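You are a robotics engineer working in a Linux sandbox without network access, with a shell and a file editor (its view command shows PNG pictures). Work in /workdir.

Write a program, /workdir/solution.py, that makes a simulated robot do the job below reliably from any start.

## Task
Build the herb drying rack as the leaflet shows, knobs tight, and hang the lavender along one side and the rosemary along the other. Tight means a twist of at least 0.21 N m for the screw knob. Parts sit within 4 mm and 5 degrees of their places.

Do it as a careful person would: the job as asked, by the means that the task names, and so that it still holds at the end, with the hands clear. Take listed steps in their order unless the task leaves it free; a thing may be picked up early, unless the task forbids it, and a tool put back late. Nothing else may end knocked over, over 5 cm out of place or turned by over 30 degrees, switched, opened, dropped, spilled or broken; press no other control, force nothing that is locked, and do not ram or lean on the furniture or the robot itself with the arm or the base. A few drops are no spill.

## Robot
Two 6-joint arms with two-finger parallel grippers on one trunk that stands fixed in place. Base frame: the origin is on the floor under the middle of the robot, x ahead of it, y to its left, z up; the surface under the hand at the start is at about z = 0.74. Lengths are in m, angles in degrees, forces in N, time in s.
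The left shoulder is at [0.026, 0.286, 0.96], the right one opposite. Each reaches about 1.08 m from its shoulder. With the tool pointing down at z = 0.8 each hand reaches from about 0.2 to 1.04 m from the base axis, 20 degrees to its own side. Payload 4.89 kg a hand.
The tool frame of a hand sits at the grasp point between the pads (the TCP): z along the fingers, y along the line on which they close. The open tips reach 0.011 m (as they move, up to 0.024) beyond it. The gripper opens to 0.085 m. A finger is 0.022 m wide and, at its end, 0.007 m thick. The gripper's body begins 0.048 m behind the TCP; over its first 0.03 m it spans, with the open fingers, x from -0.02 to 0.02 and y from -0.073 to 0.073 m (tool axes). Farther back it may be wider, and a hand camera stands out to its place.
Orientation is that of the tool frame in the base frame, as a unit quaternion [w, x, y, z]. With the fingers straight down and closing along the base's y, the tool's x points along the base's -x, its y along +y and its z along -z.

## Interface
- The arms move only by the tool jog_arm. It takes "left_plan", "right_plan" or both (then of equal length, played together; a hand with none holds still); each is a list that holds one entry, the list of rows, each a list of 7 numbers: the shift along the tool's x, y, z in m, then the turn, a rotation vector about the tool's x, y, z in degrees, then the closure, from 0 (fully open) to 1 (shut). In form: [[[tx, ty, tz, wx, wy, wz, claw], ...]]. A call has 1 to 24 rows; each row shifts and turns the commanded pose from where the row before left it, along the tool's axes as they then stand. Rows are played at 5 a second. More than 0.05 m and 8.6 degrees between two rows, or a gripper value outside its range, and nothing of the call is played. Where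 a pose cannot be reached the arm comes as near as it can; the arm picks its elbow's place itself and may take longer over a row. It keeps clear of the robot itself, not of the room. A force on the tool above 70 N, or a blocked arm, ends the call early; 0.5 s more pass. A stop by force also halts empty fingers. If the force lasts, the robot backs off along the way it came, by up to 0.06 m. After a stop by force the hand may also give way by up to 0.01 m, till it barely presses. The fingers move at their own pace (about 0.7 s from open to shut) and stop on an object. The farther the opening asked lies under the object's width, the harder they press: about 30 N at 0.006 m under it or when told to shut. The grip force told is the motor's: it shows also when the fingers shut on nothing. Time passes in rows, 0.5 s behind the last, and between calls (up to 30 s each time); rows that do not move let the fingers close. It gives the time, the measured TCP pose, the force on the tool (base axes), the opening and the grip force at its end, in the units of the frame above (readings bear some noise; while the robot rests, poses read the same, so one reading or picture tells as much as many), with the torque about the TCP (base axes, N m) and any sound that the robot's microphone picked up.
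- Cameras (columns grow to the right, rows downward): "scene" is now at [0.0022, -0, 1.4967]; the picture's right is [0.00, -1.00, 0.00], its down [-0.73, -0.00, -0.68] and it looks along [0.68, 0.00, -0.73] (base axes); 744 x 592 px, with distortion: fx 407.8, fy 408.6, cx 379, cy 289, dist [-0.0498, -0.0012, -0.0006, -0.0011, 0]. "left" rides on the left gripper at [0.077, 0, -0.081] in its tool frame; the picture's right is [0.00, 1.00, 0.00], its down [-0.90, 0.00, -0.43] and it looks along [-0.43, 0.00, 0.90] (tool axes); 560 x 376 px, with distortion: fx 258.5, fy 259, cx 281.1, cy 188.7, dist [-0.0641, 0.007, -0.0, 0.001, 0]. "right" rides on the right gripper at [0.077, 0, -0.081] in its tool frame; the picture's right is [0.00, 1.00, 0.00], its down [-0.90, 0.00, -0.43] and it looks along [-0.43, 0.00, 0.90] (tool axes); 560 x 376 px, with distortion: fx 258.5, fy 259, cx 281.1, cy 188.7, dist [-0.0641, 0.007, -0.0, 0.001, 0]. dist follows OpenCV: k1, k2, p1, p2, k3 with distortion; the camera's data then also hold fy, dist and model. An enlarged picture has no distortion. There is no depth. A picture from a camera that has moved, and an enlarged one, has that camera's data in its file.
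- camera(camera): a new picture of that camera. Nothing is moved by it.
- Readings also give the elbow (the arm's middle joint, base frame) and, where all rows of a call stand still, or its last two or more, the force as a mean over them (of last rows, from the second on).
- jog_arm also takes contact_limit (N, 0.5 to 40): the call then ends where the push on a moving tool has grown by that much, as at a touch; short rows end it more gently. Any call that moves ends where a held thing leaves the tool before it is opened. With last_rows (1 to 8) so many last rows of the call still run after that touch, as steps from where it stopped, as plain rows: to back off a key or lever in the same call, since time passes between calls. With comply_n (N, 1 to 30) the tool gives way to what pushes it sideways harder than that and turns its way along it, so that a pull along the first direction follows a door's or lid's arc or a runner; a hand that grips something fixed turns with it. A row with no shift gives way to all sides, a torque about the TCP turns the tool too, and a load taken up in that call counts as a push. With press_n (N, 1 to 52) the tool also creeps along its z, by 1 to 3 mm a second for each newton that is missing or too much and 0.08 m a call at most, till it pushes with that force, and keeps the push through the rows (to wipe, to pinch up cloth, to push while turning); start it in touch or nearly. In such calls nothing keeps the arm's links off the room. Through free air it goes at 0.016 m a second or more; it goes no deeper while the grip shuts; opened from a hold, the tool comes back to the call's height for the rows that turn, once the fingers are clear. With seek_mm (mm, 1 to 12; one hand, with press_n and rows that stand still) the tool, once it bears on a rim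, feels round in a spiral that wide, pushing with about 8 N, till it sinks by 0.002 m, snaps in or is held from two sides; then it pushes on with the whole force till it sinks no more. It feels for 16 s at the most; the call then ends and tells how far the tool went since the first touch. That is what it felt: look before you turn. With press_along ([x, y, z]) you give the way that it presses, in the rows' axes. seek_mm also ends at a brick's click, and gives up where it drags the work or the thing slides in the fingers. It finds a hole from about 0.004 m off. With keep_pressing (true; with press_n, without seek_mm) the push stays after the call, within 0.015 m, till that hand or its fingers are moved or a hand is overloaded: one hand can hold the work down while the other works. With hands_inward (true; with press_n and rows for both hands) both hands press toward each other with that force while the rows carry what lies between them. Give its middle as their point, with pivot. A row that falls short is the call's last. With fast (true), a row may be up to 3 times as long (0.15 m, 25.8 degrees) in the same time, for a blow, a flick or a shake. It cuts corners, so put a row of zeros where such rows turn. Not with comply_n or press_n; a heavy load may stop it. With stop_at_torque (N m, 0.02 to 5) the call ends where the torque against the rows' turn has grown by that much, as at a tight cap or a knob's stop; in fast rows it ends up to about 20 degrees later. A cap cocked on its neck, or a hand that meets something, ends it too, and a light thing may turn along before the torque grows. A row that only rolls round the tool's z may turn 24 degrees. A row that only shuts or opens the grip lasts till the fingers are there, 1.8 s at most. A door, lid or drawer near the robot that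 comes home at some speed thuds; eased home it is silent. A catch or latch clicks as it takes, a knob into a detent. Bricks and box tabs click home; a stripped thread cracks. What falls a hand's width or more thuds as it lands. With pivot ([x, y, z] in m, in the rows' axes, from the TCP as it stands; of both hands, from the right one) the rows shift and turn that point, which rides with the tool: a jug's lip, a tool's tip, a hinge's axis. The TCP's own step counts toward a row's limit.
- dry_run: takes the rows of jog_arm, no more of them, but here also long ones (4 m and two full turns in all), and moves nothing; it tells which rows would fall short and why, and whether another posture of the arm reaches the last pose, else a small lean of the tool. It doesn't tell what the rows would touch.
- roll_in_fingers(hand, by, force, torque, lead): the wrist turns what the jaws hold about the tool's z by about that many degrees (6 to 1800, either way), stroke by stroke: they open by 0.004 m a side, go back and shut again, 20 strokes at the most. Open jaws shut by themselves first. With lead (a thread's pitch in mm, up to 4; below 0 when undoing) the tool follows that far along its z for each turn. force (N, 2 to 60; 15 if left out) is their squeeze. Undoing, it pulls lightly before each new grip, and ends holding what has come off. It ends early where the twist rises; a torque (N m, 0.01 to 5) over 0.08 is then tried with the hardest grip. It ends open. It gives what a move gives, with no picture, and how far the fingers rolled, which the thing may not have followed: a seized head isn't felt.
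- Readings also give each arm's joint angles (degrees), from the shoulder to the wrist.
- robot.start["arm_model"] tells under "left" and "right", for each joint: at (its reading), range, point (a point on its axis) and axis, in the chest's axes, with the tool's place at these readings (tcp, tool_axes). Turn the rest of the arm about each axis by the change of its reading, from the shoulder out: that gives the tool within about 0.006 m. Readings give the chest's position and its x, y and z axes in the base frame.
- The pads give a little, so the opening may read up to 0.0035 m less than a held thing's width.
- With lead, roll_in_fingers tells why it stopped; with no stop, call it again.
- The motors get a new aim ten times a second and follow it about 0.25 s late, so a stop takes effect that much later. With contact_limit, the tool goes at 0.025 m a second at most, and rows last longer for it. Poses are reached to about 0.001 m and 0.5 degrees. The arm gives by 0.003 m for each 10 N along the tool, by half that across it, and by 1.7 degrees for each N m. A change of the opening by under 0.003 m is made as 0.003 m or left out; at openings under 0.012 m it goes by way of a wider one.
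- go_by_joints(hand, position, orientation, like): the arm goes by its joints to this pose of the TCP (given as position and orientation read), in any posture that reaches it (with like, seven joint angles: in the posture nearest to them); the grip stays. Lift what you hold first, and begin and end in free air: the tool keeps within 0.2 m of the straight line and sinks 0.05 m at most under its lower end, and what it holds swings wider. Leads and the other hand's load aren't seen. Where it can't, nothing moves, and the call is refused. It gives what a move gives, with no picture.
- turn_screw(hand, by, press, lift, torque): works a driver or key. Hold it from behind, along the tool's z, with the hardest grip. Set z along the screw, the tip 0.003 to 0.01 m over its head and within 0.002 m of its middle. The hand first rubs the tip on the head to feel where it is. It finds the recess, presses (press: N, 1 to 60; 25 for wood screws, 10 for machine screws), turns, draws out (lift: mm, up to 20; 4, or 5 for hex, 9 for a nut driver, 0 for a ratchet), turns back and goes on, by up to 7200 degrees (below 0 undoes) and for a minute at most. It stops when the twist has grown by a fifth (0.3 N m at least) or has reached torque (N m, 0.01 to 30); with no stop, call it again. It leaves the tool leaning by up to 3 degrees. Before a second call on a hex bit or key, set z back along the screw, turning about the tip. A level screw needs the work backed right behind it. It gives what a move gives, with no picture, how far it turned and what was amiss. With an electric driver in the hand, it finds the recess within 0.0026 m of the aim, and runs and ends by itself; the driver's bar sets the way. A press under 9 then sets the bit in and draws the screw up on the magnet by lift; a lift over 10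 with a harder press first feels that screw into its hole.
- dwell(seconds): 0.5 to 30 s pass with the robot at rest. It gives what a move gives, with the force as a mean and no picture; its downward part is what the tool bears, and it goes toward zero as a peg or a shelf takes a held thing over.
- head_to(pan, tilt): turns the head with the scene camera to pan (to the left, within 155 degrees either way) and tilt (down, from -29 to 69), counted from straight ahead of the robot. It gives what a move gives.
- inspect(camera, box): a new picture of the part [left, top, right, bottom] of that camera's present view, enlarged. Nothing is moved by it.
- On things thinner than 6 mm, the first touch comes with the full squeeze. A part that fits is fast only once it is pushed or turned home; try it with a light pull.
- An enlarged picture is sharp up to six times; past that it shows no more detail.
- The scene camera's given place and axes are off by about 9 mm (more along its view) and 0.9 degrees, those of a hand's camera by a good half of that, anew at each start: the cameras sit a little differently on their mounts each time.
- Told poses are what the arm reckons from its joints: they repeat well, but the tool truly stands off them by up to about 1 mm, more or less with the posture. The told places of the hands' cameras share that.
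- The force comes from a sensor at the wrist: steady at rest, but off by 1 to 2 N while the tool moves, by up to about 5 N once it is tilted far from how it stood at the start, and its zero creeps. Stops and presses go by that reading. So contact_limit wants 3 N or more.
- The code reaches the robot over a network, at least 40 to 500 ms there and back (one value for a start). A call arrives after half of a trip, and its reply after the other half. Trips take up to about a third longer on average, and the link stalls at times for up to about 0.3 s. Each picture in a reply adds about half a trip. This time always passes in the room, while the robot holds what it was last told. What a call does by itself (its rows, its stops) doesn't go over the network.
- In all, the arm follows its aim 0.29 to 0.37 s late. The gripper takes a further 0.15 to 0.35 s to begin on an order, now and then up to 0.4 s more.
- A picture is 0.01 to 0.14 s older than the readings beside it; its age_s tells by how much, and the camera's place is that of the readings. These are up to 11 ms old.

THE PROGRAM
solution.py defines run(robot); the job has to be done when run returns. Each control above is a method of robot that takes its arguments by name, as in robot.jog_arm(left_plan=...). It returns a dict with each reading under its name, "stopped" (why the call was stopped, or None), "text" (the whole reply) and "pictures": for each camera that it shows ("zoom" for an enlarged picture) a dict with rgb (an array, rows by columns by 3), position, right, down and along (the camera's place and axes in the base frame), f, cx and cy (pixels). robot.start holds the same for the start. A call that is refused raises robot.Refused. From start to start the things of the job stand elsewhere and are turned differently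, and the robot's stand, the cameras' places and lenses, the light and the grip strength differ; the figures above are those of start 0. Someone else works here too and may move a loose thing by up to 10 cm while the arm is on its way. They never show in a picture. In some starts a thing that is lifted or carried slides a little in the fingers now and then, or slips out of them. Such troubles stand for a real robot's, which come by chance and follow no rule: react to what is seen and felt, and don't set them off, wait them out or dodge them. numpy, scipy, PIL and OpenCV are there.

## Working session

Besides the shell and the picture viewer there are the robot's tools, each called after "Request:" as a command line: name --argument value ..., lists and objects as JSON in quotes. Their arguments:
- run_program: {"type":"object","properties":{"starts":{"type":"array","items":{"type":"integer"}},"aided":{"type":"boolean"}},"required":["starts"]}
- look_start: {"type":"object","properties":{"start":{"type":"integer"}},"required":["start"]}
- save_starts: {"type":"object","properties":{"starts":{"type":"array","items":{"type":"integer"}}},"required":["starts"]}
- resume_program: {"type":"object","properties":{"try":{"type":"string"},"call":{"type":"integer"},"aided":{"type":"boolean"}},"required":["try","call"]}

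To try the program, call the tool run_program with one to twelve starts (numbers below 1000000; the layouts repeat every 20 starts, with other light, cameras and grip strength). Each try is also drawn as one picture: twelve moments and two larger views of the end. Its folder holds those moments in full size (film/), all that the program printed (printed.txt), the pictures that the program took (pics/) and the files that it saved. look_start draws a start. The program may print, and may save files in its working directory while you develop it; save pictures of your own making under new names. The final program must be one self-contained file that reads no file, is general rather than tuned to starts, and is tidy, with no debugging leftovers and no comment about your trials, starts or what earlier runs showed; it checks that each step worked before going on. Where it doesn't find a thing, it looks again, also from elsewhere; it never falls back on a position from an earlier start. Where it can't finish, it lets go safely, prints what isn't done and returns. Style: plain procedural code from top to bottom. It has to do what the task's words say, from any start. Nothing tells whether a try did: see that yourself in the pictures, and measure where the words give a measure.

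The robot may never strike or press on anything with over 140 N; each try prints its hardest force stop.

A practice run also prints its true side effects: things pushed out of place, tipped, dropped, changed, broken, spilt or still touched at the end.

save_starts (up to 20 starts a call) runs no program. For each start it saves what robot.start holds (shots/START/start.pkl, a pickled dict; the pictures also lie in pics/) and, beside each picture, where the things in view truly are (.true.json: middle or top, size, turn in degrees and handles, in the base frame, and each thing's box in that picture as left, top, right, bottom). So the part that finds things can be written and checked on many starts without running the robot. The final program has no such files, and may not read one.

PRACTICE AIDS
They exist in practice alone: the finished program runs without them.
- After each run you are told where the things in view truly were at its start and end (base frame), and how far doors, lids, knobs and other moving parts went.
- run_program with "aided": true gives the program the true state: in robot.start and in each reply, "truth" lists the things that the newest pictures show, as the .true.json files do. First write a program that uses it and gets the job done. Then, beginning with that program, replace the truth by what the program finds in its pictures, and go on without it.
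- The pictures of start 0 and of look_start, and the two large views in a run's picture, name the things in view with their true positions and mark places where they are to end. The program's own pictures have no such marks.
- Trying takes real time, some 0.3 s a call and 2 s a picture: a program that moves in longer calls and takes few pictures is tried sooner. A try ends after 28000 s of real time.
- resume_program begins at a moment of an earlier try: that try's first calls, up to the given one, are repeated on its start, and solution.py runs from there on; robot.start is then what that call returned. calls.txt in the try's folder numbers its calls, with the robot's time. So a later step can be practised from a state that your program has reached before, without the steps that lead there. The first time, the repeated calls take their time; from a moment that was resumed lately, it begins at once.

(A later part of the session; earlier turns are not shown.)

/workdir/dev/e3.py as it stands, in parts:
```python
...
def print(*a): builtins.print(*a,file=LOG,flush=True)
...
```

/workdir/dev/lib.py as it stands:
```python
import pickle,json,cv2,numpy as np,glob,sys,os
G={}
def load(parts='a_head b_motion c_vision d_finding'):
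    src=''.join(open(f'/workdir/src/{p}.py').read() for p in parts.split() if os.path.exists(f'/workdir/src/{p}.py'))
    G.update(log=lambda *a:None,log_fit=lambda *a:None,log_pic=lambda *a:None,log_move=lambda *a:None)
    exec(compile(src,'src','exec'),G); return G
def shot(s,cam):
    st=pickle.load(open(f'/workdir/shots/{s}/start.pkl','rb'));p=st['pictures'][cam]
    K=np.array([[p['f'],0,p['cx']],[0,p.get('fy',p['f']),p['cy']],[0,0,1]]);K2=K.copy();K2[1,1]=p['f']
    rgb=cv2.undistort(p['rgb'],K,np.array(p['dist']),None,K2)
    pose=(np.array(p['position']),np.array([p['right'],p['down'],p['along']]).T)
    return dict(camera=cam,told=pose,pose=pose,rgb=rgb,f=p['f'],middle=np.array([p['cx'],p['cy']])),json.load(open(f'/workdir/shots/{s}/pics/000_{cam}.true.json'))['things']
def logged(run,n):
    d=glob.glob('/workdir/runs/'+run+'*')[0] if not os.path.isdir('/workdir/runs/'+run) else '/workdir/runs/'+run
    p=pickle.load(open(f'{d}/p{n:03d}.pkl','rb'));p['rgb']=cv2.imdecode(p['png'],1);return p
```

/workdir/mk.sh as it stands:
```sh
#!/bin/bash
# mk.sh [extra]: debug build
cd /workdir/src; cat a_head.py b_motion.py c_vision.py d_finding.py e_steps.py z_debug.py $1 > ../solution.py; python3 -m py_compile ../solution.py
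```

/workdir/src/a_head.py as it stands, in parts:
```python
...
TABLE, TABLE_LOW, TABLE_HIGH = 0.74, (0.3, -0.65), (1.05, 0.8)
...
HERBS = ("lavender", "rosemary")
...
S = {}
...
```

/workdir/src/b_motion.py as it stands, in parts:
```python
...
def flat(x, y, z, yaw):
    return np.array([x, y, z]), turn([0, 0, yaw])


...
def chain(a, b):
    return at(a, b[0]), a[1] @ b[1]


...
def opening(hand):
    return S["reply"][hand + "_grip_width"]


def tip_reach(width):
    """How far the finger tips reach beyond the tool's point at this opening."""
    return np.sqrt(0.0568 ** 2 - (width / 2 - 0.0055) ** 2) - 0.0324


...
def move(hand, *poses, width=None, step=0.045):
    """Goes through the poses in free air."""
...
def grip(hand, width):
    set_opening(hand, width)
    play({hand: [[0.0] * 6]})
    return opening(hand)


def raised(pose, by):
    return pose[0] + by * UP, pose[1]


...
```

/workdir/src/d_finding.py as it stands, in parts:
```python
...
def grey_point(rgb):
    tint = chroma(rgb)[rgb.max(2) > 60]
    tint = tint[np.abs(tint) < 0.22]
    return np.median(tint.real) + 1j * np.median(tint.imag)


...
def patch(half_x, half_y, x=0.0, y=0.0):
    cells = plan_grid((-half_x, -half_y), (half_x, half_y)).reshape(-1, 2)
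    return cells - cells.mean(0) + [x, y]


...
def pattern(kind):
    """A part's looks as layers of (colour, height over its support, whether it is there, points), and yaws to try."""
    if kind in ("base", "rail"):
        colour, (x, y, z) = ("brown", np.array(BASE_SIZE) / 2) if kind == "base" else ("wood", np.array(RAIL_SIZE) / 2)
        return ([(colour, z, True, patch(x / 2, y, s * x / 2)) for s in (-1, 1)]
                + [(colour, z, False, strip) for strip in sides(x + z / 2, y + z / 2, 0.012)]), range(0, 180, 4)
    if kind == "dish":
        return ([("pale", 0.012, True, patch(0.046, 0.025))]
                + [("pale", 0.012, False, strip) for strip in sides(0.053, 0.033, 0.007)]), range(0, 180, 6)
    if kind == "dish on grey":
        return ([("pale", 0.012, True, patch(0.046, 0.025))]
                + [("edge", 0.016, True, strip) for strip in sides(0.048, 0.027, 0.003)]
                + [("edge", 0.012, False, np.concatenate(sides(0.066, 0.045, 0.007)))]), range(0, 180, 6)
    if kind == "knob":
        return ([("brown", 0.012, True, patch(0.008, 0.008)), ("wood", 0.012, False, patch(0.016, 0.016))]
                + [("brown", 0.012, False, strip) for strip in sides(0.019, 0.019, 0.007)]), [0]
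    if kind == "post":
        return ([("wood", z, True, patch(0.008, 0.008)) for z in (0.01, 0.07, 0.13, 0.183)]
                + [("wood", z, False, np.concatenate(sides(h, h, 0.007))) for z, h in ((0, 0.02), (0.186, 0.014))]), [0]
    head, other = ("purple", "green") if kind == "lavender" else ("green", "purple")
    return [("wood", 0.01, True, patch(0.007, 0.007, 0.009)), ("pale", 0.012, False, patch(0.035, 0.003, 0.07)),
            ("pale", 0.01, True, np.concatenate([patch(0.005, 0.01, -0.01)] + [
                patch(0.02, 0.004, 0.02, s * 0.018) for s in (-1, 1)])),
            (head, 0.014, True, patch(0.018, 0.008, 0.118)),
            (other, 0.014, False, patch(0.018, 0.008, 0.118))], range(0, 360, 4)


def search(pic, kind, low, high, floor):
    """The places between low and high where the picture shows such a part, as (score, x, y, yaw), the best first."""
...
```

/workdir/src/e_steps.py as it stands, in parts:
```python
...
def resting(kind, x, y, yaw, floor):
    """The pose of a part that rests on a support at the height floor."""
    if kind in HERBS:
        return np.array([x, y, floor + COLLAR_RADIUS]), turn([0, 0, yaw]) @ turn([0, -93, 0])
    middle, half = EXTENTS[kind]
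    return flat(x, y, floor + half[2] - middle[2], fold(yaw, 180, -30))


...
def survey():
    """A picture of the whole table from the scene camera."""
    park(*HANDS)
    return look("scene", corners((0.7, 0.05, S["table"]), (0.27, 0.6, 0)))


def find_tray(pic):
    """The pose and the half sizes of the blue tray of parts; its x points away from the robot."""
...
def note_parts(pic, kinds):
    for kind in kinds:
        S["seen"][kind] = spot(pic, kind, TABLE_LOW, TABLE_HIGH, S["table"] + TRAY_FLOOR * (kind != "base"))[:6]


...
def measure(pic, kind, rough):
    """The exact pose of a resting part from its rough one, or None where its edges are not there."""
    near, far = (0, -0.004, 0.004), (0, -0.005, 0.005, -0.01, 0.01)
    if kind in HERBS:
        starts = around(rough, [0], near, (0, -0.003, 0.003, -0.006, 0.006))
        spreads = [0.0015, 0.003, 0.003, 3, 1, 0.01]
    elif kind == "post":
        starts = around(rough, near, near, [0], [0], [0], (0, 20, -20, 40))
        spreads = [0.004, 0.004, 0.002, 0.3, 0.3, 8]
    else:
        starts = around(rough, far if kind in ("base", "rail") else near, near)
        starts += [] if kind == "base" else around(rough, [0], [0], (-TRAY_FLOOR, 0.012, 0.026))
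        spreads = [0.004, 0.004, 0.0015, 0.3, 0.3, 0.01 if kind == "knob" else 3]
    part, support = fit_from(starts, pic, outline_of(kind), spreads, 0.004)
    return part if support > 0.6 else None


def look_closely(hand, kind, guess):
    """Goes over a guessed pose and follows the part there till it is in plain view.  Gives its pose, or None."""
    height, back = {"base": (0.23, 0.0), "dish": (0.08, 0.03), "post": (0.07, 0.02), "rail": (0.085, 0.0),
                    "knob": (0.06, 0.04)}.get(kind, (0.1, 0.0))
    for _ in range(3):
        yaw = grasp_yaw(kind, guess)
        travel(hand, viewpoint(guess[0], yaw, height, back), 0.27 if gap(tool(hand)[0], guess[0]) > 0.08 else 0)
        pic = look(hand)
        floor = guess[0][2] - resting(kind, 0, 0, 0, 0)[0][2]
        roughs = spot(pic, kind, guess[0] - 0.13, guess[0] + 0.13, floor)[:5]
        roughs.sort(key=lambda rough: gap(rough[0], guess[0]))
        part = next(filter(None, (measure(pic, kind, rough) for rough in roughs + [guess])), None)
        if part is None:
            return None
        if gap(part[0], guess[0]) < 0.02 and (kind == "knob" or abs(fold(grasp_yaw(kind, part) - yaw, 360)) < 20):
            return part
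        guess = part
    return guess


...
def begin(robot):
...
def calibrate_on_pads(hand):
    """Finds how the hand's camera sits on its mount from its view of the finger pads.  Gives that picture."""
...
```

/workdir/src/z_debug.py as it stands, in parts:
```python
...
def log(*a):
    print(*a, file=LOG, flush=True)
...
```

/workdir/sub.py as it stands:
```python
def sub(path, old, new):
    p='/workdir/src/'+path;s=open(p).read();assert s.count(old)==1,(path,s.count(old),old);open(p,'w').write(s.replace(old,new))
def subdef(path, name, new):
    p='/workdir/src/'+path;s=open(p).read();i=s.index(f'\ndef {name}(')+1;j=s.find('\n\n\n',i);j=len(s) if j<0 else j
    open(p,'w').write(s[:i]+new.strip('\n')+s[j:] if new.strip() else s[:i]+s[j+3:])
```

```bash
cd /workdir; for s in 38 26; do python3 - $s <<'E'
import sys,re
L=open(f'/workdir/runs/008_start{sys.argv[1]}/log.txt').read().split('\n');last=''
for i,l in enumerate(L):
    if l.startswith('FIT'): last=l[17:90]
    if l.startswith('TEST'):
        print(l,[re.search(r'w=.*',x).group(0)[:70] for x in L[i+1:i+5] if ' w=' in x],last)
E
done; python3 dev/ov.py 008_start38 3 4r 8r 12r 14r 16r 18r
```

```text
TEST lavender collar 0.0184 ['w=2.4 F=[-0.1, -0.2, 0.5] w=18.9 g=0  ', 'w=2.4 F=[0.4, 0.3, -0.5] w=18.9 g=1  ', 'w=2.3 F=[1.1, -0.2, 0.6] w=18.9 g=1  ']  sup=0.96 at=[739.  -95.  752.7] yaw=-177.59 d=[-1.2 -2.5 -3.5] [2.4 1.3 
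TEST lavender collar 0.0164 ['w=2.5 F=[0.2, -0.3, 0.1] w=17.9 g=7  ', 'w=2.4 F=[0.2, 0.0, -0.6] w=17.9 g=7  ', 'w=2.5 F=[0.5, 0.0, -0.4] w=17.9 g=7  ']  sup=0.97 at=[ 741.9 -150.9  753.1] yaw=-177.67 d=[-0.7  0.7 -3.1] [-1.7 
TEST lavender collar 0.0144 ['w=2.5 F=[0.5, -0.1, 0.3] w=17.9 g=12  ', 'w=2.5 F=[0.1, -0.4, -0.5] w=17.9 g=12  ', 'w=2.5 F=[0.2, 0.5, -0.4] w=17.9 g=12  ']  sup=0.97 at=[ 744.9 -206.8  752.8] yaw=-177.58 d=[-1.1 -3.2 -5.1] [2.4 1
TEST lavender collar 0.0124 ['w=2.2 F=[0.6, 0.3, 0.1] w=17.3 g=19  ', 'w=2.2 F=[0.2, 0.3, -0.9] w=17.3 g=19  ', 'w=2.2 F=[0.0, -0.1, 0.1] w=17.3 g=19  ']  sup=0.94 at=[ 747.2 -262.7  753.3] yaw=-177.59 d=[-0.7 -2.3 -5.3] [2.4 0
TEST rosemary collar 0 ['w=2.7 F=[0.1, -0.2, 0.5] w=12.0 g=43  ', 'w=2.6 F=[0.3, 0.1, -0.3] w=10.8 g=42  ', 'w=2.5 F=[0.1, -0.2, 0.2] w=10.8 g=42  ']  sup=1.00 at=[908.6 -86.1 752.5] yaw=-177.60 d=[-1.4  0.8 -3.9] [-1.6  1.
TEST rosemary neck 0.0076 ['w=2.4 F=[0.1, 0.1, 0.3] w=8.0 g=21  ', 'w=2.4 F=[-0.2, 0.0, -0.6] w=8.0 g=22  ', 'w=2.3 F=[0.1, -0.3, 0.6] w=8.0 g=22  ']  sup=0.93 at=[ 911.  -141.9  752.8] yaw=-177.65 d=[-1.1 -3.1 -4. ] [2.4 0
TEST rosemary neck 0.0056 ['w=2.5 F=[0.2, -0.1, 0.4] w=7.6 g=26  ', 'w=2.5 F=[0.1, -0.9, 0.2] w=7.6 g=26  ', 'w=2.4 F=[0.3, -0.5, 0.3] w=7.6 g=26  ']  sup=1.00 at=[ 914.7 -197.8  752.3] yaw=-177.50 d=[-1.6  0.1 -2.8] [-1.5 
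TEST rosemary neck 0.0036 ['w=0.5 F=[0.3, -0.1, 0.5] w=11.3 g=29  ', 'w=0.5 F=[0.4, 0.3, -0.2] w=10.8 g=30  ', 'w=1.1 F=[0.0, -0.2, 0.2] w=10.8 g=29  ']  sup=0.66 at=[ 899.4 -254.1  752.5] yaw=-179.26 d=[-0.9 -3.4  4.4] [ 0.7 
TEST lavender collar 0.0184 ['w=-1.8 F=[0.2, -0.3, -0.4] w=18.3 g=1  ', 'w=-1.8 F=[0.1, -0.1, -0.3] w=18.3 g=1  ', 'w=-1.8 F=[0.4, -0.5, 0.1] w=18.3 g=1  ']  sup=0.94 at=[ 702.9 -220.5  752.3] yaw=178.27 d=[-0.2 -0.1 -5.1] [-1.7  
TEST lavender collar 0.0164 ['w=-1.5 F=[1.1, -0.2, 0.4] w=18.3 g=3  ', 'w=-1.5 F=[0.8, -0.3, -0.9] w=18.3 g=4  ', 'w=-1.5 F=[0.9, -0.3, 0.4] w=18.3 g=4  ']  sup=0.94 at=[ 701.6 -276.5  752.5] yaw=178.29 d=[-0.5 -0.3 -4.8] [-1.7  
TEST lavender collar 0.0144 ['w=-1.6 F=[0.8, 0.1, -0.2] w=17.6 g=13  ', 'w=-1.6 F=[0.2, -1.1, -0.7] w=17.6 g=13  ', 'w=-1.5 F=[0.2, 0.1, 0.5] w=17.6 g=12  ']  sup=0.96 at=[ 700.4 -332.6  753.2] yaw=178.34 d=[-0.6  0.1 -4.4] [-1.7  
TEST lavender collar 0.0124 ['w=-1.7 F=[0.3, 0.0, 0.4] w=17.6 g=17  ', 'w=-1.7 F=[0.7, -0.7, -0.3] w=17.6 g=17  ', 'w=-1.6 F=[1.0, -0.5, 0.0] w=17.6 g=17  ']  sup=0.94 at=[ 699.1 -388.6  752.4] yaw=178.28 d=[-0.7 -0.  -4.8] [-1.7  
TEST rosemary collar 0 ['w=3.9 F=[0.9, -0.2, -0.1] w=7.6 g=28  ', 'w=3.9 F=[0.7, -0.5, -0.2] w=7.6 g=27  ', 'w=3.9 F=[0.5, -0.3, -0.5] w=7.6 g=28  ']  sup=0.63 at=[ 846.2 -217.7  753.9] yaw=-175.88 d=[ 0.  -7.3 -3.8] [ 4.1 
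TEST rosemary neck 0.0076 ['w=0.2 F=[0.9, -1.0, -0.2] w=12.7 g=16  ', 'w=0.2 F=[0.3, -0.2, -0.5] w=12.7 g=16  ', 'w=0.2 F=[0.4, 0.3, -0.3] w=12.7 g=17  ']  sup=0.62 at=[ 853.3 -280.5  752.7] yaw=-179.79 d=[-0.6 -2.   5.9] [0.2 0
TEST rosemary neck 0.0056 ['w=-1.0 F=[1.1, -0.4, 0.3] w=8.4 g=19  ', 'w=-1.6 F=[0.3, -0.8, -0.6] w=8.4 g=19  ', 'w=-1.7 F=[0.8, -0.5, -0.2] w=8.4 g=19  ']  sup=0.93 at=[ 870.5 -336.2  752. ] yaw=178.60 d=[-0.9  0.2 -4.6] [-1.4  
TEST rosemary neck 0.0036 ['w=4.9 F=[0.8, 0.2, -0.4] w=13.6 g=27  ', 'w=4.9 F=[1.2, 0.2, -0.3] w=13.6 g=27  ', 'w=5.3 F=[0.9, -0.5, 0.9] w=13.6 g=27  ']  sup=0.65 at=[ 844.5 -389.5  753.4] yaw=-174.91 d=[-0.4 -3.  -0.5] [5.1 0
```

View /tmp/a.png

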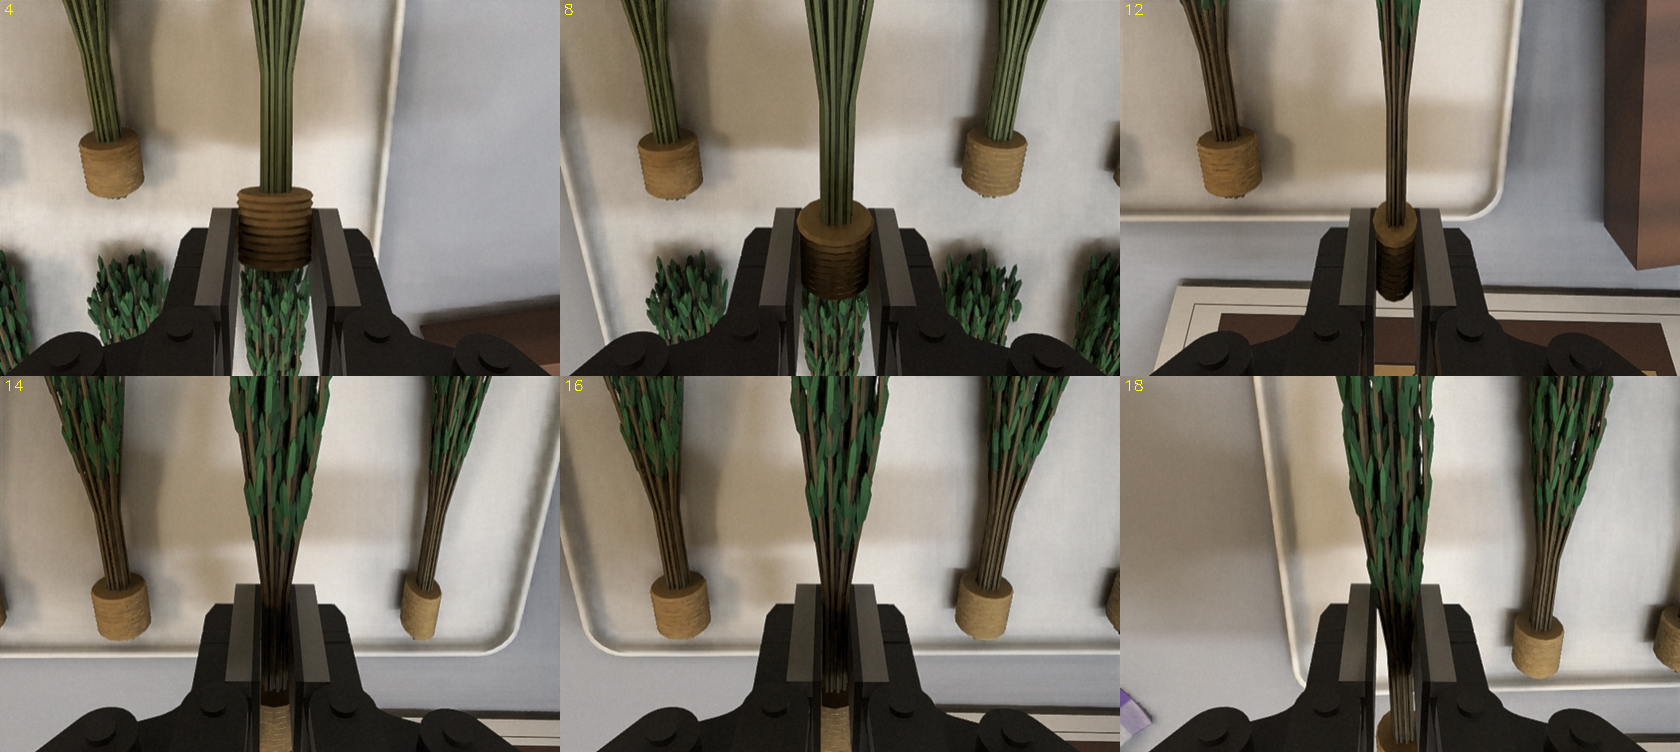

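```bash
cd /workdir; python3 - <<'E'
from sub import *
sub('d_finding.py','''    return [("wood", 0.01, True, patch(0.007, 0.007, 0.009)), ("pale", 0.012, False, patch(0.035, 0.003, 0.07)),
            ("pale", 0.01, True, np.concatenate([patch(0.005, 0.01, -0.01)] + [
                patch(0.02, 0.004, 0.02, s * 0.018) for s in (-1, 1)])),
            (head, 0.014, True, patch(0.018, 0.008, 0.118)),
            (other, 0.014, False, patch(0.018, 0.008, 0.118))], range(0, 360, 4)''','''    return ([("wood", 0.01, True, patch(0.008, 0.003, 0.009, s * 0.005)) for s in (-1, 1)]
            + [("wood", 0.01, False, patch(0.004, 0.008, -0.008)), ("pale", 0.012, False, patch(0.035, 0.003, 0.07)),
               ("wood", 0.01, False, np.concatenate([patch(0.012, 0.003, 0.034, s * 0.01) for s in (-1, 1)])),
               (head, 0.014, True, patch(0.014, 0.008, 0.112)),
               (other, 0.014, False, patch(0.014, 0.008, 0.112))]), range(0, 360, 4)''')
sub('e_steps.py','.get(kind, (0.1, 0.0))','.get(kind, (0.115, -0.012))')
sub('e_steps.py','return part if support > 0.6 else None','return part if support > (0.74 if kind in HERBS else 0.6) else None')
E
cat > dev/t2.py <<'E'
from lib import *
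load('a_head b_motion c_vision d_finding e_steps');globals().update(G)
run,kind=sys.argv[1:3]
S.update(placed={},table=.74,tray=(flat(.7,0,0,0),[1,1]))
for n in map(int,sys.argv[3:]):
    p=logged(run,n);S['grey']={p['camera']:p.get('grey',grey_point(p['rgb']))}
    c=p['tool'][0] if 'tool' in p else None
    f=search(p,kind,*((c-.13,c+.13) if c is not None else (TABLE_LOW,TABLE_HIGH)),.744)
    print(n,[np.round(x,3).tolist() for x in f[:6]])
    if c is not None:
        for x in f[:2]:
            r=resting(kind,*x[1:],.744);G['log']=print;m=measure(p,kind,r)
E
cd dev; python3 t2.py 008_start26 rosemary 1 11 13 17;python3 t2.py 008_start38 rosemary 1 17; python3 t2.py 008_start38 lavender 1 3; cd ..
cat > src/x_exp.py <<'E'

def run(robot):
    begin(robot); h = "right"
    pic = survey(); S["tray"] = find_tray(pic); calibrate_on_pads(h); note_parts(pic, HERBS)
    tests = [[(.034, a) for a in (.0100, .0093, .0086, .008)], [(z, a) for z in (.04, .046) for a in (.012, .010, .0085)], [(z, a) for z in (.055, .065) for a in (.016, .013, .011)], [(.022, .0144), (.022, .0130), (.009, .0114)],
             [(.034, a) for a in (.0100, .0093, .0086, .008)], [(z, a) for z in (.04, .046) for a in (.012, .010, .0085)], [(.009, .0104)], [(.009, .0094)]]
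    guesses = [(k, g) for k in HERBS for g in sorted(S["seen"][k][:4], key=lambda g: -g[0][1])]
    for test, (kind, guess) in zip(tests, guesses):
        bunch = look_closely(h, kind, guess)
        for n, (z, ask) in enumerate(test):
            g = chain(bunch, (np.array([tip_reach(.01) - 0.0075, 0, -z]), np.array([[0, 0, -1], [0, -1, 0], [-1, 0, 0]])))
            if not n: move(h, raised(g, .03), width=.03)
            move(h, g); grip(h, ask); log("TEST", kind, z, ask, opening(h), S["reply"]["right_gripper_force"]); grip(h, .03)
        move(h, raised(g, .05))
E
./mk.sh x_exp.py
```

```text
1 [[0.681, 0.843, -0.325, 180.0], [0.635, 0.843, -0.38, 180.0], [0.587, 0.843, -0.27, 180.0], [0.559, 0.843, -0.215, 180.0], [0.473, 0.658, -0.38, 0.0], [0.441, 0.658, -0.27, 0.0]]
11 [[0.168, 0.702, -0.388, 180.0], [0.156, 0.705, -0.278, 180.0]]
FIT bunch_outline sup=0.91 at=[ 699.2 -388.6  753.3] yaw=178.78 d=[-0.6  0.7 -3. ] [-1.2  1.  -0. ]
FIT bunch_outline sup=0.88 at=[ 700.6 -277.   753.9] yaw=178.26 d=[-0.1 -0.9 -4.2] [-1.7 -0.1  0. ]
13 [[0.564, 0.681, -0.388, 0.0], [0.21, 0.683, -0.328, 324.0], [0.185, 0.686, -0.286, 44.0]]
FIT bunch_outline sup=0.79 at=[ 680.8 -388.2  753.8] yaw=-0.86 d=[ 0.1  0.3 -0.2] [-0.9  1.8 -0. ]
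FIT bunch_outline sup=0.60 at=[ 675.9 -326.7  754.5] yaw=-36.12 d=[ 1.2 -2.9  6.9] [-0.1 -0.1 -0. ]
17 [[0.721, 0.872, -0.28, 180.0], [0.702, 0.872, -0.335, 180.0], [0.646, 0.87, -0.39, 180.0], [0.575, 0.872, -0.218, 184.0]]
FIT bunch_outline sup=0.96 at=[ 870.7 -280.4  753.2] yaw=178.03 d=[-0.6 -0.1 -1.7] [-2.   0.6 -0. ]
FIT bunch_outline sup=0.97 at=[ 869.7 -336.1  753.2] yaw=178.55 d=[-0.6  0.6 -2.7] [-1.4  1.  -0. ]
1 [[0.522, 0.9, -0.243, 184.0], [0.439, 0.9, -0.19, 180.0], [0.412, 0.898, -0.135, 180.0], [0.354, 0.895, -0.08, 184.0], [0.348, 0.718, -0.198, 4.0], [0.329, 0.72, -0.253, 4.0]]
17 [[0.734, 0.912, -0.142, 184.0], [0.657, 0.917, -0.255, 184.0], [0.574, 0.915, -0.2, 180.0]]
FIT bunch_outline sup=0.74 at=[ 912.2 -141.9  752.3] yaw=-178.69 d=[-1.4 -0.1 -0.1] [-2.7  0.8 -0. ]
FIT bunch_outline sup=0.93 at=[ 917.2 -253.7  752.7] yaw=-177.48 d=[-1.  -0.9 -0.1] [-1.5  1.  -0. ]
1 [[0.506, 0.738, -0.198, 180.0], [0.503, 0.738, -0.25, 184.0], [0.471, 0.733, -0.143, 184.0], [0.41, 0.733, -0.088, 184.0], [0.199, 0.975, -0.6, 116.0]]
3 [[0.793, 0.742, -0.151, 184.0], [0.786, 0.745, -0.206, 184.0], [0.781, 0.74, -0.096, 180.0]]
FIT bunch_outline sup=0.93 at=[ 741.7 -150.7  752.7] yaw=-177.06 d=[-1.  -0.4 -0.5] [-1.1  1.5 -0. ]
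FIT bunch_outline sup=0.88 at=[ 744.5 -206.1  753.1] yaw=-175.89 d=[-0.6  0.1 -0.3] [ 0.1  1.3 -0. ]
```

```bash
cd /workdir; python3 - <<'E'
from sub import *
sub('d_finding.py','''            + [("wood", 0.01, False, patch(0.004, 0.008, -0.008)), ("pale", 0.012, False, patch(0.035, 0.003, 0.07)),
''','''            + [("wood", 0.01, False, patch(0.004, 0.008, -0.008)), ("green", 0.01, False, patch(0.005, 0.003, -0.011)),
               ("pale", 0.011, False, patch(0.008, 0.002, 0.03)), ("pale", 0.012, False, patch(0.03, 0.003, 0.07)),
''')
E
cd dev; python3 t2.py 008_start26 rosemary 1 13 17;python3 t2.py 008_start38 rosemary 1; cd ..; ./mk.sh x_exp.py
```

```text
1 [[0.611, 0.843, -0.325, 180.0], [0.591, 0.843, -0.38, 180.0], [0.531, 0.843, -0.27, 180.0], [0.485, 0.843, -0.215, 180.0], [0.188, 0.438, 0.287, 264.0], [0.103, 0.44, 0.322, 260.0]]
13 []
17 [[0.72, 0.872, -0.28, 180.0], [0.701, 0.872, -0.335, 180.0], [0.635, 0.87, -0.393, 180.0], [0.524, 0.872, -0.218, 184.0]]
FIT bunch_outline sup=0.96 at=[ 870.7 -280.4  753.2] yaw=178.03 d=[-0.6 -0.1 -1.7] [-2.   0.6 -0. ]
FIT bunch_outline sup=0.97 at=[ 869.7 -336.1  753.2] yaw=178.55 d=[-0.6  0.6 -2.7] [-1.4  1.  -0. ]
1 [[0.423, 0.9, -0.243, 184.0], [0.359, 0.9, -0.19, 180.0], [0.324, 0.9, -0.135, 180.0], [0.211, 0.898, -0.083, 180.0], [0.178, 0.513, 0.335, 256.0], [0.157, 0.508, 0.372, 260.0]]
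```

Request:
run_program --starts '[38,16]'

```text
start 38: the program crashed; ended at 141 s after 78 calls; force stops 0; side effects: lavender bunch2 broken; lavender bunch3 broken; lavender bunch4 broken; picture: runs/009_start38/film.png
truly, at the start (base frame, m): herb rack base middle [0.837, 0.138, 0.755], turned -77.0 degrees; rack post middle [0.893, 0.447, 0.848], turned -90.0 degrees; bud dish middle [0.656, 0.408, 0.753], turned -90.0 degrees; rack post middle [0.893, 0.372, 0.848], turned -90.0 degrees; bud dish middle [0.746, 0.408, 0.753], turned -90.0 degrees; slotted rail middle [0.768, 0.52, 0.75], turned 0.0 degrees; lavender bunch middle [0.671, -0.098, 0.756], turned -88.0 degrees; lavender bunch middle [0.674, -0.154, 0.756], turned -88.0 degrees; lavender bunch middle [0.677, -0.21, 0.756], turned -88.0 degrees; lavender bunch middle [0.68, -0.266, 0.756], turned -88.0 degrees; rosemary bunch middle [0.841, -0.089, 0.756], turned -88.0 degrees; rosemary bunch middle [0.844, -0.145, 0.756], turned -88.0 degrees; rosemary bunch middle [0.847, -0.201, 0.756], turned -88.0 degrees; rosemary bunch middle [0.85, -0.257, 0.756], turned -88.0 degrees; screw knob middle [0.805, 0.422, 0.754], turned 17.0 degrees; screw knob middle [0.85, 0.368, 0.754], turned 154.0 degrees
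truly, at the end (base frame, m): herb rack base middle [0.837, 0.138, 0.755], turned -77.0 degrees; rack post middle [0.893, 0.447, 0.848], turned -90.0 degrees; bud dish middle [0.656, 0.408, 0.753], turned -90.0 degrees; rack post middle [0.893, 0.372, 0.848], turned -90.0 degrees; bud dish middle [0.746, 0.408, 0.753], turned -90.0 degrees; slotted rail middle [0.768, 0.52, 0.75], turned 0.0 degrees; lavender bunch middle [0.671, -0.098, 0.756], turned -89.0 degrees; rosemary bunch middle [0.841, -0.089, 0.756], turned -88.0 degrees; rosemary bunch middle [0.844, -0.145, 0.756], turned -88.0 degrees; rosemary bunch middle [0.847, -0.201, 0.756], turned -88.0 degrees; rosemary bunch middle [0.85, -0.257, 0.756], turned -88.0 degrees; screw knob middle [0.805, 0.422, 0.754], turned 17.0 degrees; screw knob middle [0.85, 0.368, 0.754], turned 154.0 degrees; blue prep tray middle [0.768, 0.45, 0.752], turned -90.0 degrees
Traceback (most recent call last):
  File "solution.py", line 1288, in run
    g = chain(bunch, (np.array([tip_reach(.01) - 0.0075, 0, -z]), np.array([[0, 0, -1], [0, -1, 0], [-1, 0, 0]])))
  File "solution.py", line 103, in chain
    return at(a, b[0]), a[1] @ b[1]
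           ~~^^^^^^^^^
  File "solution.py", line 95, in at
    return np.asarray(points, float) @ pose[1].T + pose[0]
                                       ~~~~^^^
TypeError: 'NoneType' object is not subscriptable

start 16: the program ran to its end; ended at 181 s after 128 calls; force stops 0; side effects: none; picture: runs/009_start16/film.png
truly, at the start (base frame, m): herb rack base middle [0.711, 0.127, 0.755], turned -88.0 degrees; rack post middle [0.799, 0.448, 0.848], turned -90.0 degrees; bud dish middle [0.562, 0.408, 0.753], turned -90.0 degrees; rack post middle [0.799, 0.373, 0.848], turned -90.0 degrees; bud dish middle [0.652, 0.409, 0.753], turned -90.0 degrees; slotted rail middle [0.673, 0.521, 0.75], turned 0.0 degrees; lavender bunch middle [0.567, -0.106, 0.756], turned -89.0 degrees; lavender bunch middle [0.569, -0.162, 0.756], turned -89.0 degrees; lavender bunch middle [0.571, -0.218, 0.756], turned -89.0 degrees; lavender bunch middle [0.573, -0.274, 0.756], turned -89.0 degrees; rosemary bunch middle [0.737, -0.1, 0.756], turned -89.0 degrees; rosemary bunch middle [0.739, -0.156, 0.756], turned -89.0 degrees; rosemary bunch middle [0.741, -0.212, 0.756], turned -89.0 degrees; rosemary bunch middle [0.743, -0.268, 0.756], turned -89.0 degrees; screw knob middle [0.731, 0.448, 0.754], turned 90.0 degrees; screw knob middle [0.731, 0.373, 0.754], turned 90.0 degrees
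truly, at the end (base frame, m): herb rack base middle [0.711, 0.127, 0.755], turned -88.0 degrees; rack post middle [0.799, 0.448, 0.848], turned -90.0 degrees; bud dish middle [0.562, 0.408, 0.753], turned -90.0 degrees; rack post middle [0.799, 0.373, 0.848], turned -90.0 degrees; bud dish middle [0.652, 0.409, 0.753], turned -90.0 degrees; slotted rail middle [0.673, 0.521, 0.75], turned 0.0 degrees; lavender bunch middle [0.567, -0.106, 0.756], turned -89.0 degrees; lavender bunch middle [0.569, -0.162, 0.756], turned -89.0 degrees; lavender bunch middle [0.571, -0.218, 0.756], turned -89.0 degrees; lavender bunch middle [0.573, -0.274, 0.756], turned -89.0 degrees; rosemary bunch middle [0.737, -0.1, 0.756], turned -90.0 degrees; rosemary bunch middle [0.739, -0.155, 0.756], turned -88.0 degrees; rosemary bunch middle [0.741, -0.212, 0.756], turned -89.0 degrees; rosemary bunch middle [0.743, -0.268, 0.756], turned -89.0 degrees; screw knob middle [0.731, 0.448, 0.754], turned 90.0 degrees; screw knob middle [0.731, 0.373, 0.754], turned 90.0 degrees
```

```bash
cd /workdir; paste <(grep TEST runs/009_start38/log.txt) <(grep TEST runs/009_start16/log.txt | cut -d' ' -f5-); grep -h FIT runs/009_start*/log.txt | cut -c19-28 | xargs
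```

```text
TEST lavender 0.034 0.01 0.0092 0.0	0.0097 0.0
TEST lavender 0.034 0.0093 0.0092 1.6	0.0092 0.6
TEST lavender 0.034 0.0086 0.0087 3.7	0.0092 0.8
TEST lavender 0.034 0.008 0.0087 5.2	0.0089 1.7
TEST lavender 0.04 0.012 0.0124 0.1	0.0116 0.1
TEST lavender 0.04 0.01 0.0103 0.1	0.01 0.2
TEST lavender 0.04 0.0085 0.0097 2.0	0.01 3.1
TEST lavender 0.046 0.012 0.0124 0.1	0.0124 0.0
TEST lavender 0.046 0.01 0.0103 0.1	0.0119 2.2
TEST lavender 0.046 0.0085 0.0099 4.7	0.0116 8.9
TEST lavender 0.055 0.016 0.0156 0.1	0.0157 0.1
TEST lavender 0.055 0.013 0.0129 39.9	0.0143 2.6
TEST lavender 0.055 0.011 0.0124 2.7	0.0143 5.6
TEST lavender 0.065 0.016 0.0161 0.0	0.0175 3.6
TEST lavender 0.065 0.013 0.0147 5.4	0.0175 7.3
TEST lavender 0.065 0.011 0.0147 11.7	0.0173 12.2
TEST lavender 0.022 0.0144 0.0177 11.9	0.0181 6.9
TEST lavender 0.022 0.013 0.0173 18.5	0.0181 9.4
TEST lavender 0.009 0.0114 0.0161 22.4	0.0175 12.7
	0.01 0.0
	0.01 0.0
	0.0092 1.7
	0.0089 1.6
	0.0116 0.0
	0.01 0.3
	0.0097 3.3
	0.0124 0.1
	0.0116 1.4
	0.0116 4.0
	0.0175 13.5
	0.0175 15.0
sup=1.00 a sup=0.97 a sup=0.97 a sup=1.00 a sup=0.99 a sup=0.97 a sup=0.96 a sup=1.00 a sup=0.99 a sup=0.97 a sup=1.00 a sup=0.97 a sup=0.24 a
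```

```bash
cd /workdir && cat mk.sh && wc -l src/*.py && cat src/a_head.py src/b_motion.py
```

```text
#!/bin/bash
# mk.sh [extra]: debug build
cd /workdir/src; cat a_head.py b_motion.py c_vision.py d_finding.py e_steps.py z_debug.py $1 > ../solution.py; python3 -m py_compile ../solution.py
   57 src/a_head.py
  186 src/b_motion.py
  289 src/c_vision.py
  118 src/d_finding.py
  604 src/e_steps.py
   14 src/x_exp.py
   23 src/z_debug.py
 1291 total
"""Builds the herb drying rack and hangs the herbs on it.

The left hand builds the rack.  The right hand lifts each bunch by its neck and stands it upright, and the left hand
takes it by the collar and hangs it.  Parts are found by their colour, then measured by fitting their edges.
Lengths are in m and angles in degrees.  Heights of parts count from the part's own top unless a name says otherwise.
"""
import cv2
import numpy as np
from scipy.spatial.transform import Rotation

# The robot.
HANDS = ("left", "right")
OPEN = 0.085
UP = np.array([0.0, 0.0, 1.0])
SHOULDERS = {"left": np.array([0.06, 0.42, 0.96]), "right": np.array([0.06, -0.42, 0.96])}
WRIST, WRIST_REACH, RACK_REACH = 0.24, 0.905, 0.85
CAMERA_PLACE = np.array([0.077, 0.0, -0.0812])
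CAMERA_AXES = np.array([[0.0, 1.0, 0.0], [-0.90226, 0.0, -0.4312], [-0.4312, 0.0, 0.90226]])
MOUNT_SPREADS = [0.004, 0.004, 0.004, 0.4, 0.4, 0.4]

# The table's rough height and the stretch of it that is searched, and the parts.
TABLE, TABLE_LOW, TABLE_HIGH = 0.74, (0.3, -0.65), (1.05, 0.8)
TRAY_FLOOR = 0.004
BASE_SIZE = (0.310, 0.120, 0.030)
RECESS_AT, RECESS_DEPTH = 0.055, 0.004
SOCKET_AT, SOCKET_DEPTH = 0.126, 0.0235
DISH_SIZE = (0.100, 0.058, 0.018)
POST_SIDE, POST_LENGTH, STUD_LENGTH = 0.022, 0.186, 0.0235
RAIL_SIZE = (0.284, 0.058, 0.012)
SLOTS_AT, POCKET_AT, POCKET_DEPTH = (-0.0615, -0.0135, 0.0345, 0.0825), 0.016, 0.003
KNOB_RADIUS, KNOB_HEIGHT, KNOB_TORQUE = 0.0137, 0.021, 0.3
COLLAR_RADIUS, COLLAR_LENGTH, NECK_RADIUS, BUNCH_LENGTH = 0.0097, 0.018, 0.0043, 0.143
HERBS = ("lavender", "rosemary")

# For each kind of part: the middle and the half sizes of its box, and how wide it is between the fingers.
EXTENTS = {"base": ((0, 0, -0.015), (0.155, 0.06, 0.015)), "dish": ((0, 0, -0.009), (0.05, 0.029, 0.009)),
           "post": ((0, 0, -0.081), (0.011, 0.011, 0.105)), "rail": ((0, 0, -0.006), (0.142, 0.029, 0.006)),
           "knob": ((0, 0, -0.0105), (0.014, 0.014, 0.0105)),
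           **{herb: ((0, 0, -0.072), (0.016, 0.016, 0.072)) for herb in HERBS}}
WIDTHS = {"dish": 0.058, "post": 0.022, "rail": 0.058, "knob": 0.0275, "lavender": 0.0194, "rosemary": 0.0194}

# Colours as hue, width of hue, least strength and least brightness; the cell size of views from above.
COLOURS = {"brown": (-38, 22, 0.12, 25), "wood": (-65, 16, 0.22, 45), "green": (-125, 34, 0.12, 0),
           "purple": (72, 28, 0.2, 0), "blue": (133, 30, 0.12, 0)}
CELL = 0.0025

# What is known while the program runs: the robot, its last reply, each hand's aim, the cameras' errors, the parts.
S = {}


class Trouble(Exception):
    """A step did not work out this time."""


class Missing(Exception):
    """A step cannot be done."""


# ---------------------------------------------------------------------------------------------------------- geometry
# A pose is a pair: a place and a matrix of axes.

def turn(vector):
    """The rotation by a rotation vector."""
    return cv2.Rodrigues(np.radians(np.asarray(vector, float)))[0]


def turn_between(a, b):
    """The rotation vector, in the axes a, that turns them into the axes b."""
    return Rotation.from_matrix(a.T @ b).as_rotvec(degrees=True)


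def flat(x, y, z, yaw):
    return np.array([x, y, z]), turn([0, 0, yaw])


def down(yaw):
    """Tool axes with the fingers down; at yaw 0 they close along y and the camera is on the robot's side."""
    return turn([0, 0, yaw]) @ np.diag([-1.0, 1.0, -1.0])


def yaw_of(axes):
    return np.degrees(np.arctan2(-axes[0, 1], axes[1, 1]))


def lean_of(axes):
    return np.degrees(np.arccos(min(1.0, abs(axes[2, 2]))))


def fold(angle, period, middle=0.0):
    return (angle - middle + period / 2) % period - period / 2 + middle


def at(pose, points):
    """Points given in a pose's own frame, seen from outside."""
    return np.asarray(points, float) @ pose[1].T + pose[0]


def within(pose, points):
    return (np.asarray(points, float) - pose[0]) @ pose[1]


def chain(a, b):
    return at(a, b[0]), a[1] @ b[1]


def inverse(pose):
    return -pose[0] @ pose[1], pose[1].T


def nudged(pose, change):
    """The pose shifted along and turned about its own axes."""
    return chain(pose, (change[:3], turn(change[3:6])))


def corners(middle, half):
    return np.asarray(middle) + np.array([[a, b, c] for a in (-1, 1) for b in (-1, 1) for c in (-1, 1)]) * half


def gap(a, b):
    """The level distance between two places."""
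    return float(np.hypot(a[0] - b[0], a[1] - b[1]))


# ------------------------------------------------------------------------------------------------------------ motion

def told_tool(hand):
    w, x, y, z = S["reply"][hand + "_orientation"]
    return np.array(S["reply"][hand + "_position"]), Rotation.from_quat([x, y, z, w]).as_matrix()


def tool(hand):
    """The tool's pose, made to agree with the pose of its camera in the newest picture."""
    place, axes = told_tool(hand)
    shift, twist = S["bias"][hand]
    return place + shift, twist @ axes


def opening(hand):
    return S["reply"][hand + "_grip_width"]


def tip_reach(width):
    """How far the finger tips reach beyond the tool's point at this opening."""
    return np.sqrt(0.0568 ** 2 - (width / 2 - 0.0055) ** 2) - 0.0324


def rows_through(hand, poses, step):
    """Rows from the hand's aim through the poses.  Turns about the vertical keep inside the wrist's range."""
    rows, (place, axes) = [], S["aim"][hand]
    for goal, goal_axes in poses:
        yaws = [fold(yaw_of(a), 360, -20) for a in (axes, goal_axes)]
        level = [turn([0, 0, -yaw]) @ a for yaw, a in zip(yaws, (axes, goal_axes))]
        tip, spin = turn_between(*level), yaws[1] - yaws[0]
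        angle = np.hypot(np.linalg.norm(tip), spin)
        count = int(np.ceil(max(np.linalg.norm(goal - place) / step, angle / min(8.0, 400 * step), 1)))
        first = place
        for share in np.arange(1, count + 1) / count:
            new = first + share * (goal - first), turn([0, 0, yaws[0] + share * spin]) @ level[0] @ turn(share * tip)
            rows.append([*((new[0] - place) @ axes), *turn_between(axes, new[1])])
            place, axes = new
    return rows


def play(plans, **options):
    """Plays rows of six numbers for one hand or both.  Tells whether they ran to their end."""
    count = max(len(rows) for rows in plans.values())
    for first in range(0, count, 24):
        part = {hand: (rows + [[0.0] * 6] * count)[first:min(count, first + 24)] for hand, rows in plans.items()}
        S["reply"] = S["robot"].jog_arm(**options, **{
            hand + "_plan": [[[float(v) for v in row] + [S["claw"][hand]] for row in rows]]
            for hand, rows in part.items()})
        for hand, rows in part.items():
            aim = S["aim"][hand]
            for row in rows:
                aim = nudged(aim, np.array(row))
            error = np.r_[within(aim, tool(hand)[0]), turn_between(aim[1], tool(hand)[1])]
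            lost = S["reply"]["stopped"] or "press_n" in options
            S["aim"][hand] = tool(hand) if lost else nudged(aim, 0.25 * error * (np.abs(rows).max() > 0))
            log_move(hand, options)  #DBG
        if S["reply"]["stopped"]:
            return False
    return True


def set_opening(hand, width):
    S["claw"][hand] = float(np.clip(1 - width / OPEN, 0, 1))


def move(hand, *poses, width=None, step=0.045):
    """Goes through the poses in free air."""
    if width is not None:
        set_opening(hand, width)
    if not play({hand: rows_through(hand, poses, step) + [[0.0] * 6]}):
        raise Trouble(f"the {hand} hand was stopped: {S['reply']['stopped']}")
    if np.linalg.norm(tool(hand)[0] - poses[-1][0]) > 0.006:
        raise Trouble(f"the {hand} hand fell short of its goal")


def feel(hand, *poses, limit=4.0, step=0.005):
    """Goes slowly through the poses.  Tells whether it met something on the way."""
    return not play({hand: rows_through(hand, poses, step)}, contact_limit=limit)


def grip(hand, width):
    set_opening(hand, width)
    play({hand: [[0.0] * 6]})
    return opening(hand)


def raised(pose, by):
    return pose[0] + by * UP, pose[1]


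def at_height(pose, z):
    return np.array([pose[0][0], pose[0][1], z]), pose[1]


def leaned(hand, pose):
    """The pose, leaned outward as far as the arm needs in order to reach it."""
    out = (pose[0] - SHOULDERS[hand]) * [1, 1, 0]
    for angle in range(40):
        axes = turn(angle * np.cross(out, UP) / np.linalg.norm(out)) @ pose[1]
        if np.linalg.norm(pose[0] - WRIST * axes[:, 2] - SHOULDERS[hand]) < WRIST_REACH:
            return pose[0], axes
    raise Trouble(f"a place is out of the {hand} arm's reach")


def travel(hand, goal, height, width=None):
    """Goes up, across at no less than the height over the table, and down to the goal."""
    z = S["table"] + height
    poses = [at_height(pose, z) for pose in (S["aim"][hand], goal) if pose[0][2] < z - 0.002]
    move(hand, *[leaned(hand, pose) for pose in poses + [goal]], width=width)


def park(*hands):
    """Takes the hands up and aside, out of the scene camera's view."""
    plans = {}
    for hand in hands:
        goal = np.array([0.4, 0.5 * np.sign(SHOULDERS[hand][1]), S["table"] + 0.41]), down(0)
        start = at_height(S["aim"][hand], max(S["aim"][hand][0][2], S["table"] + 0.3))
        plans[hand] = rows_through(hand, [leaned(hand, start), goal], 0.045) + [[0.0] * 6]
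    play(plans)
```

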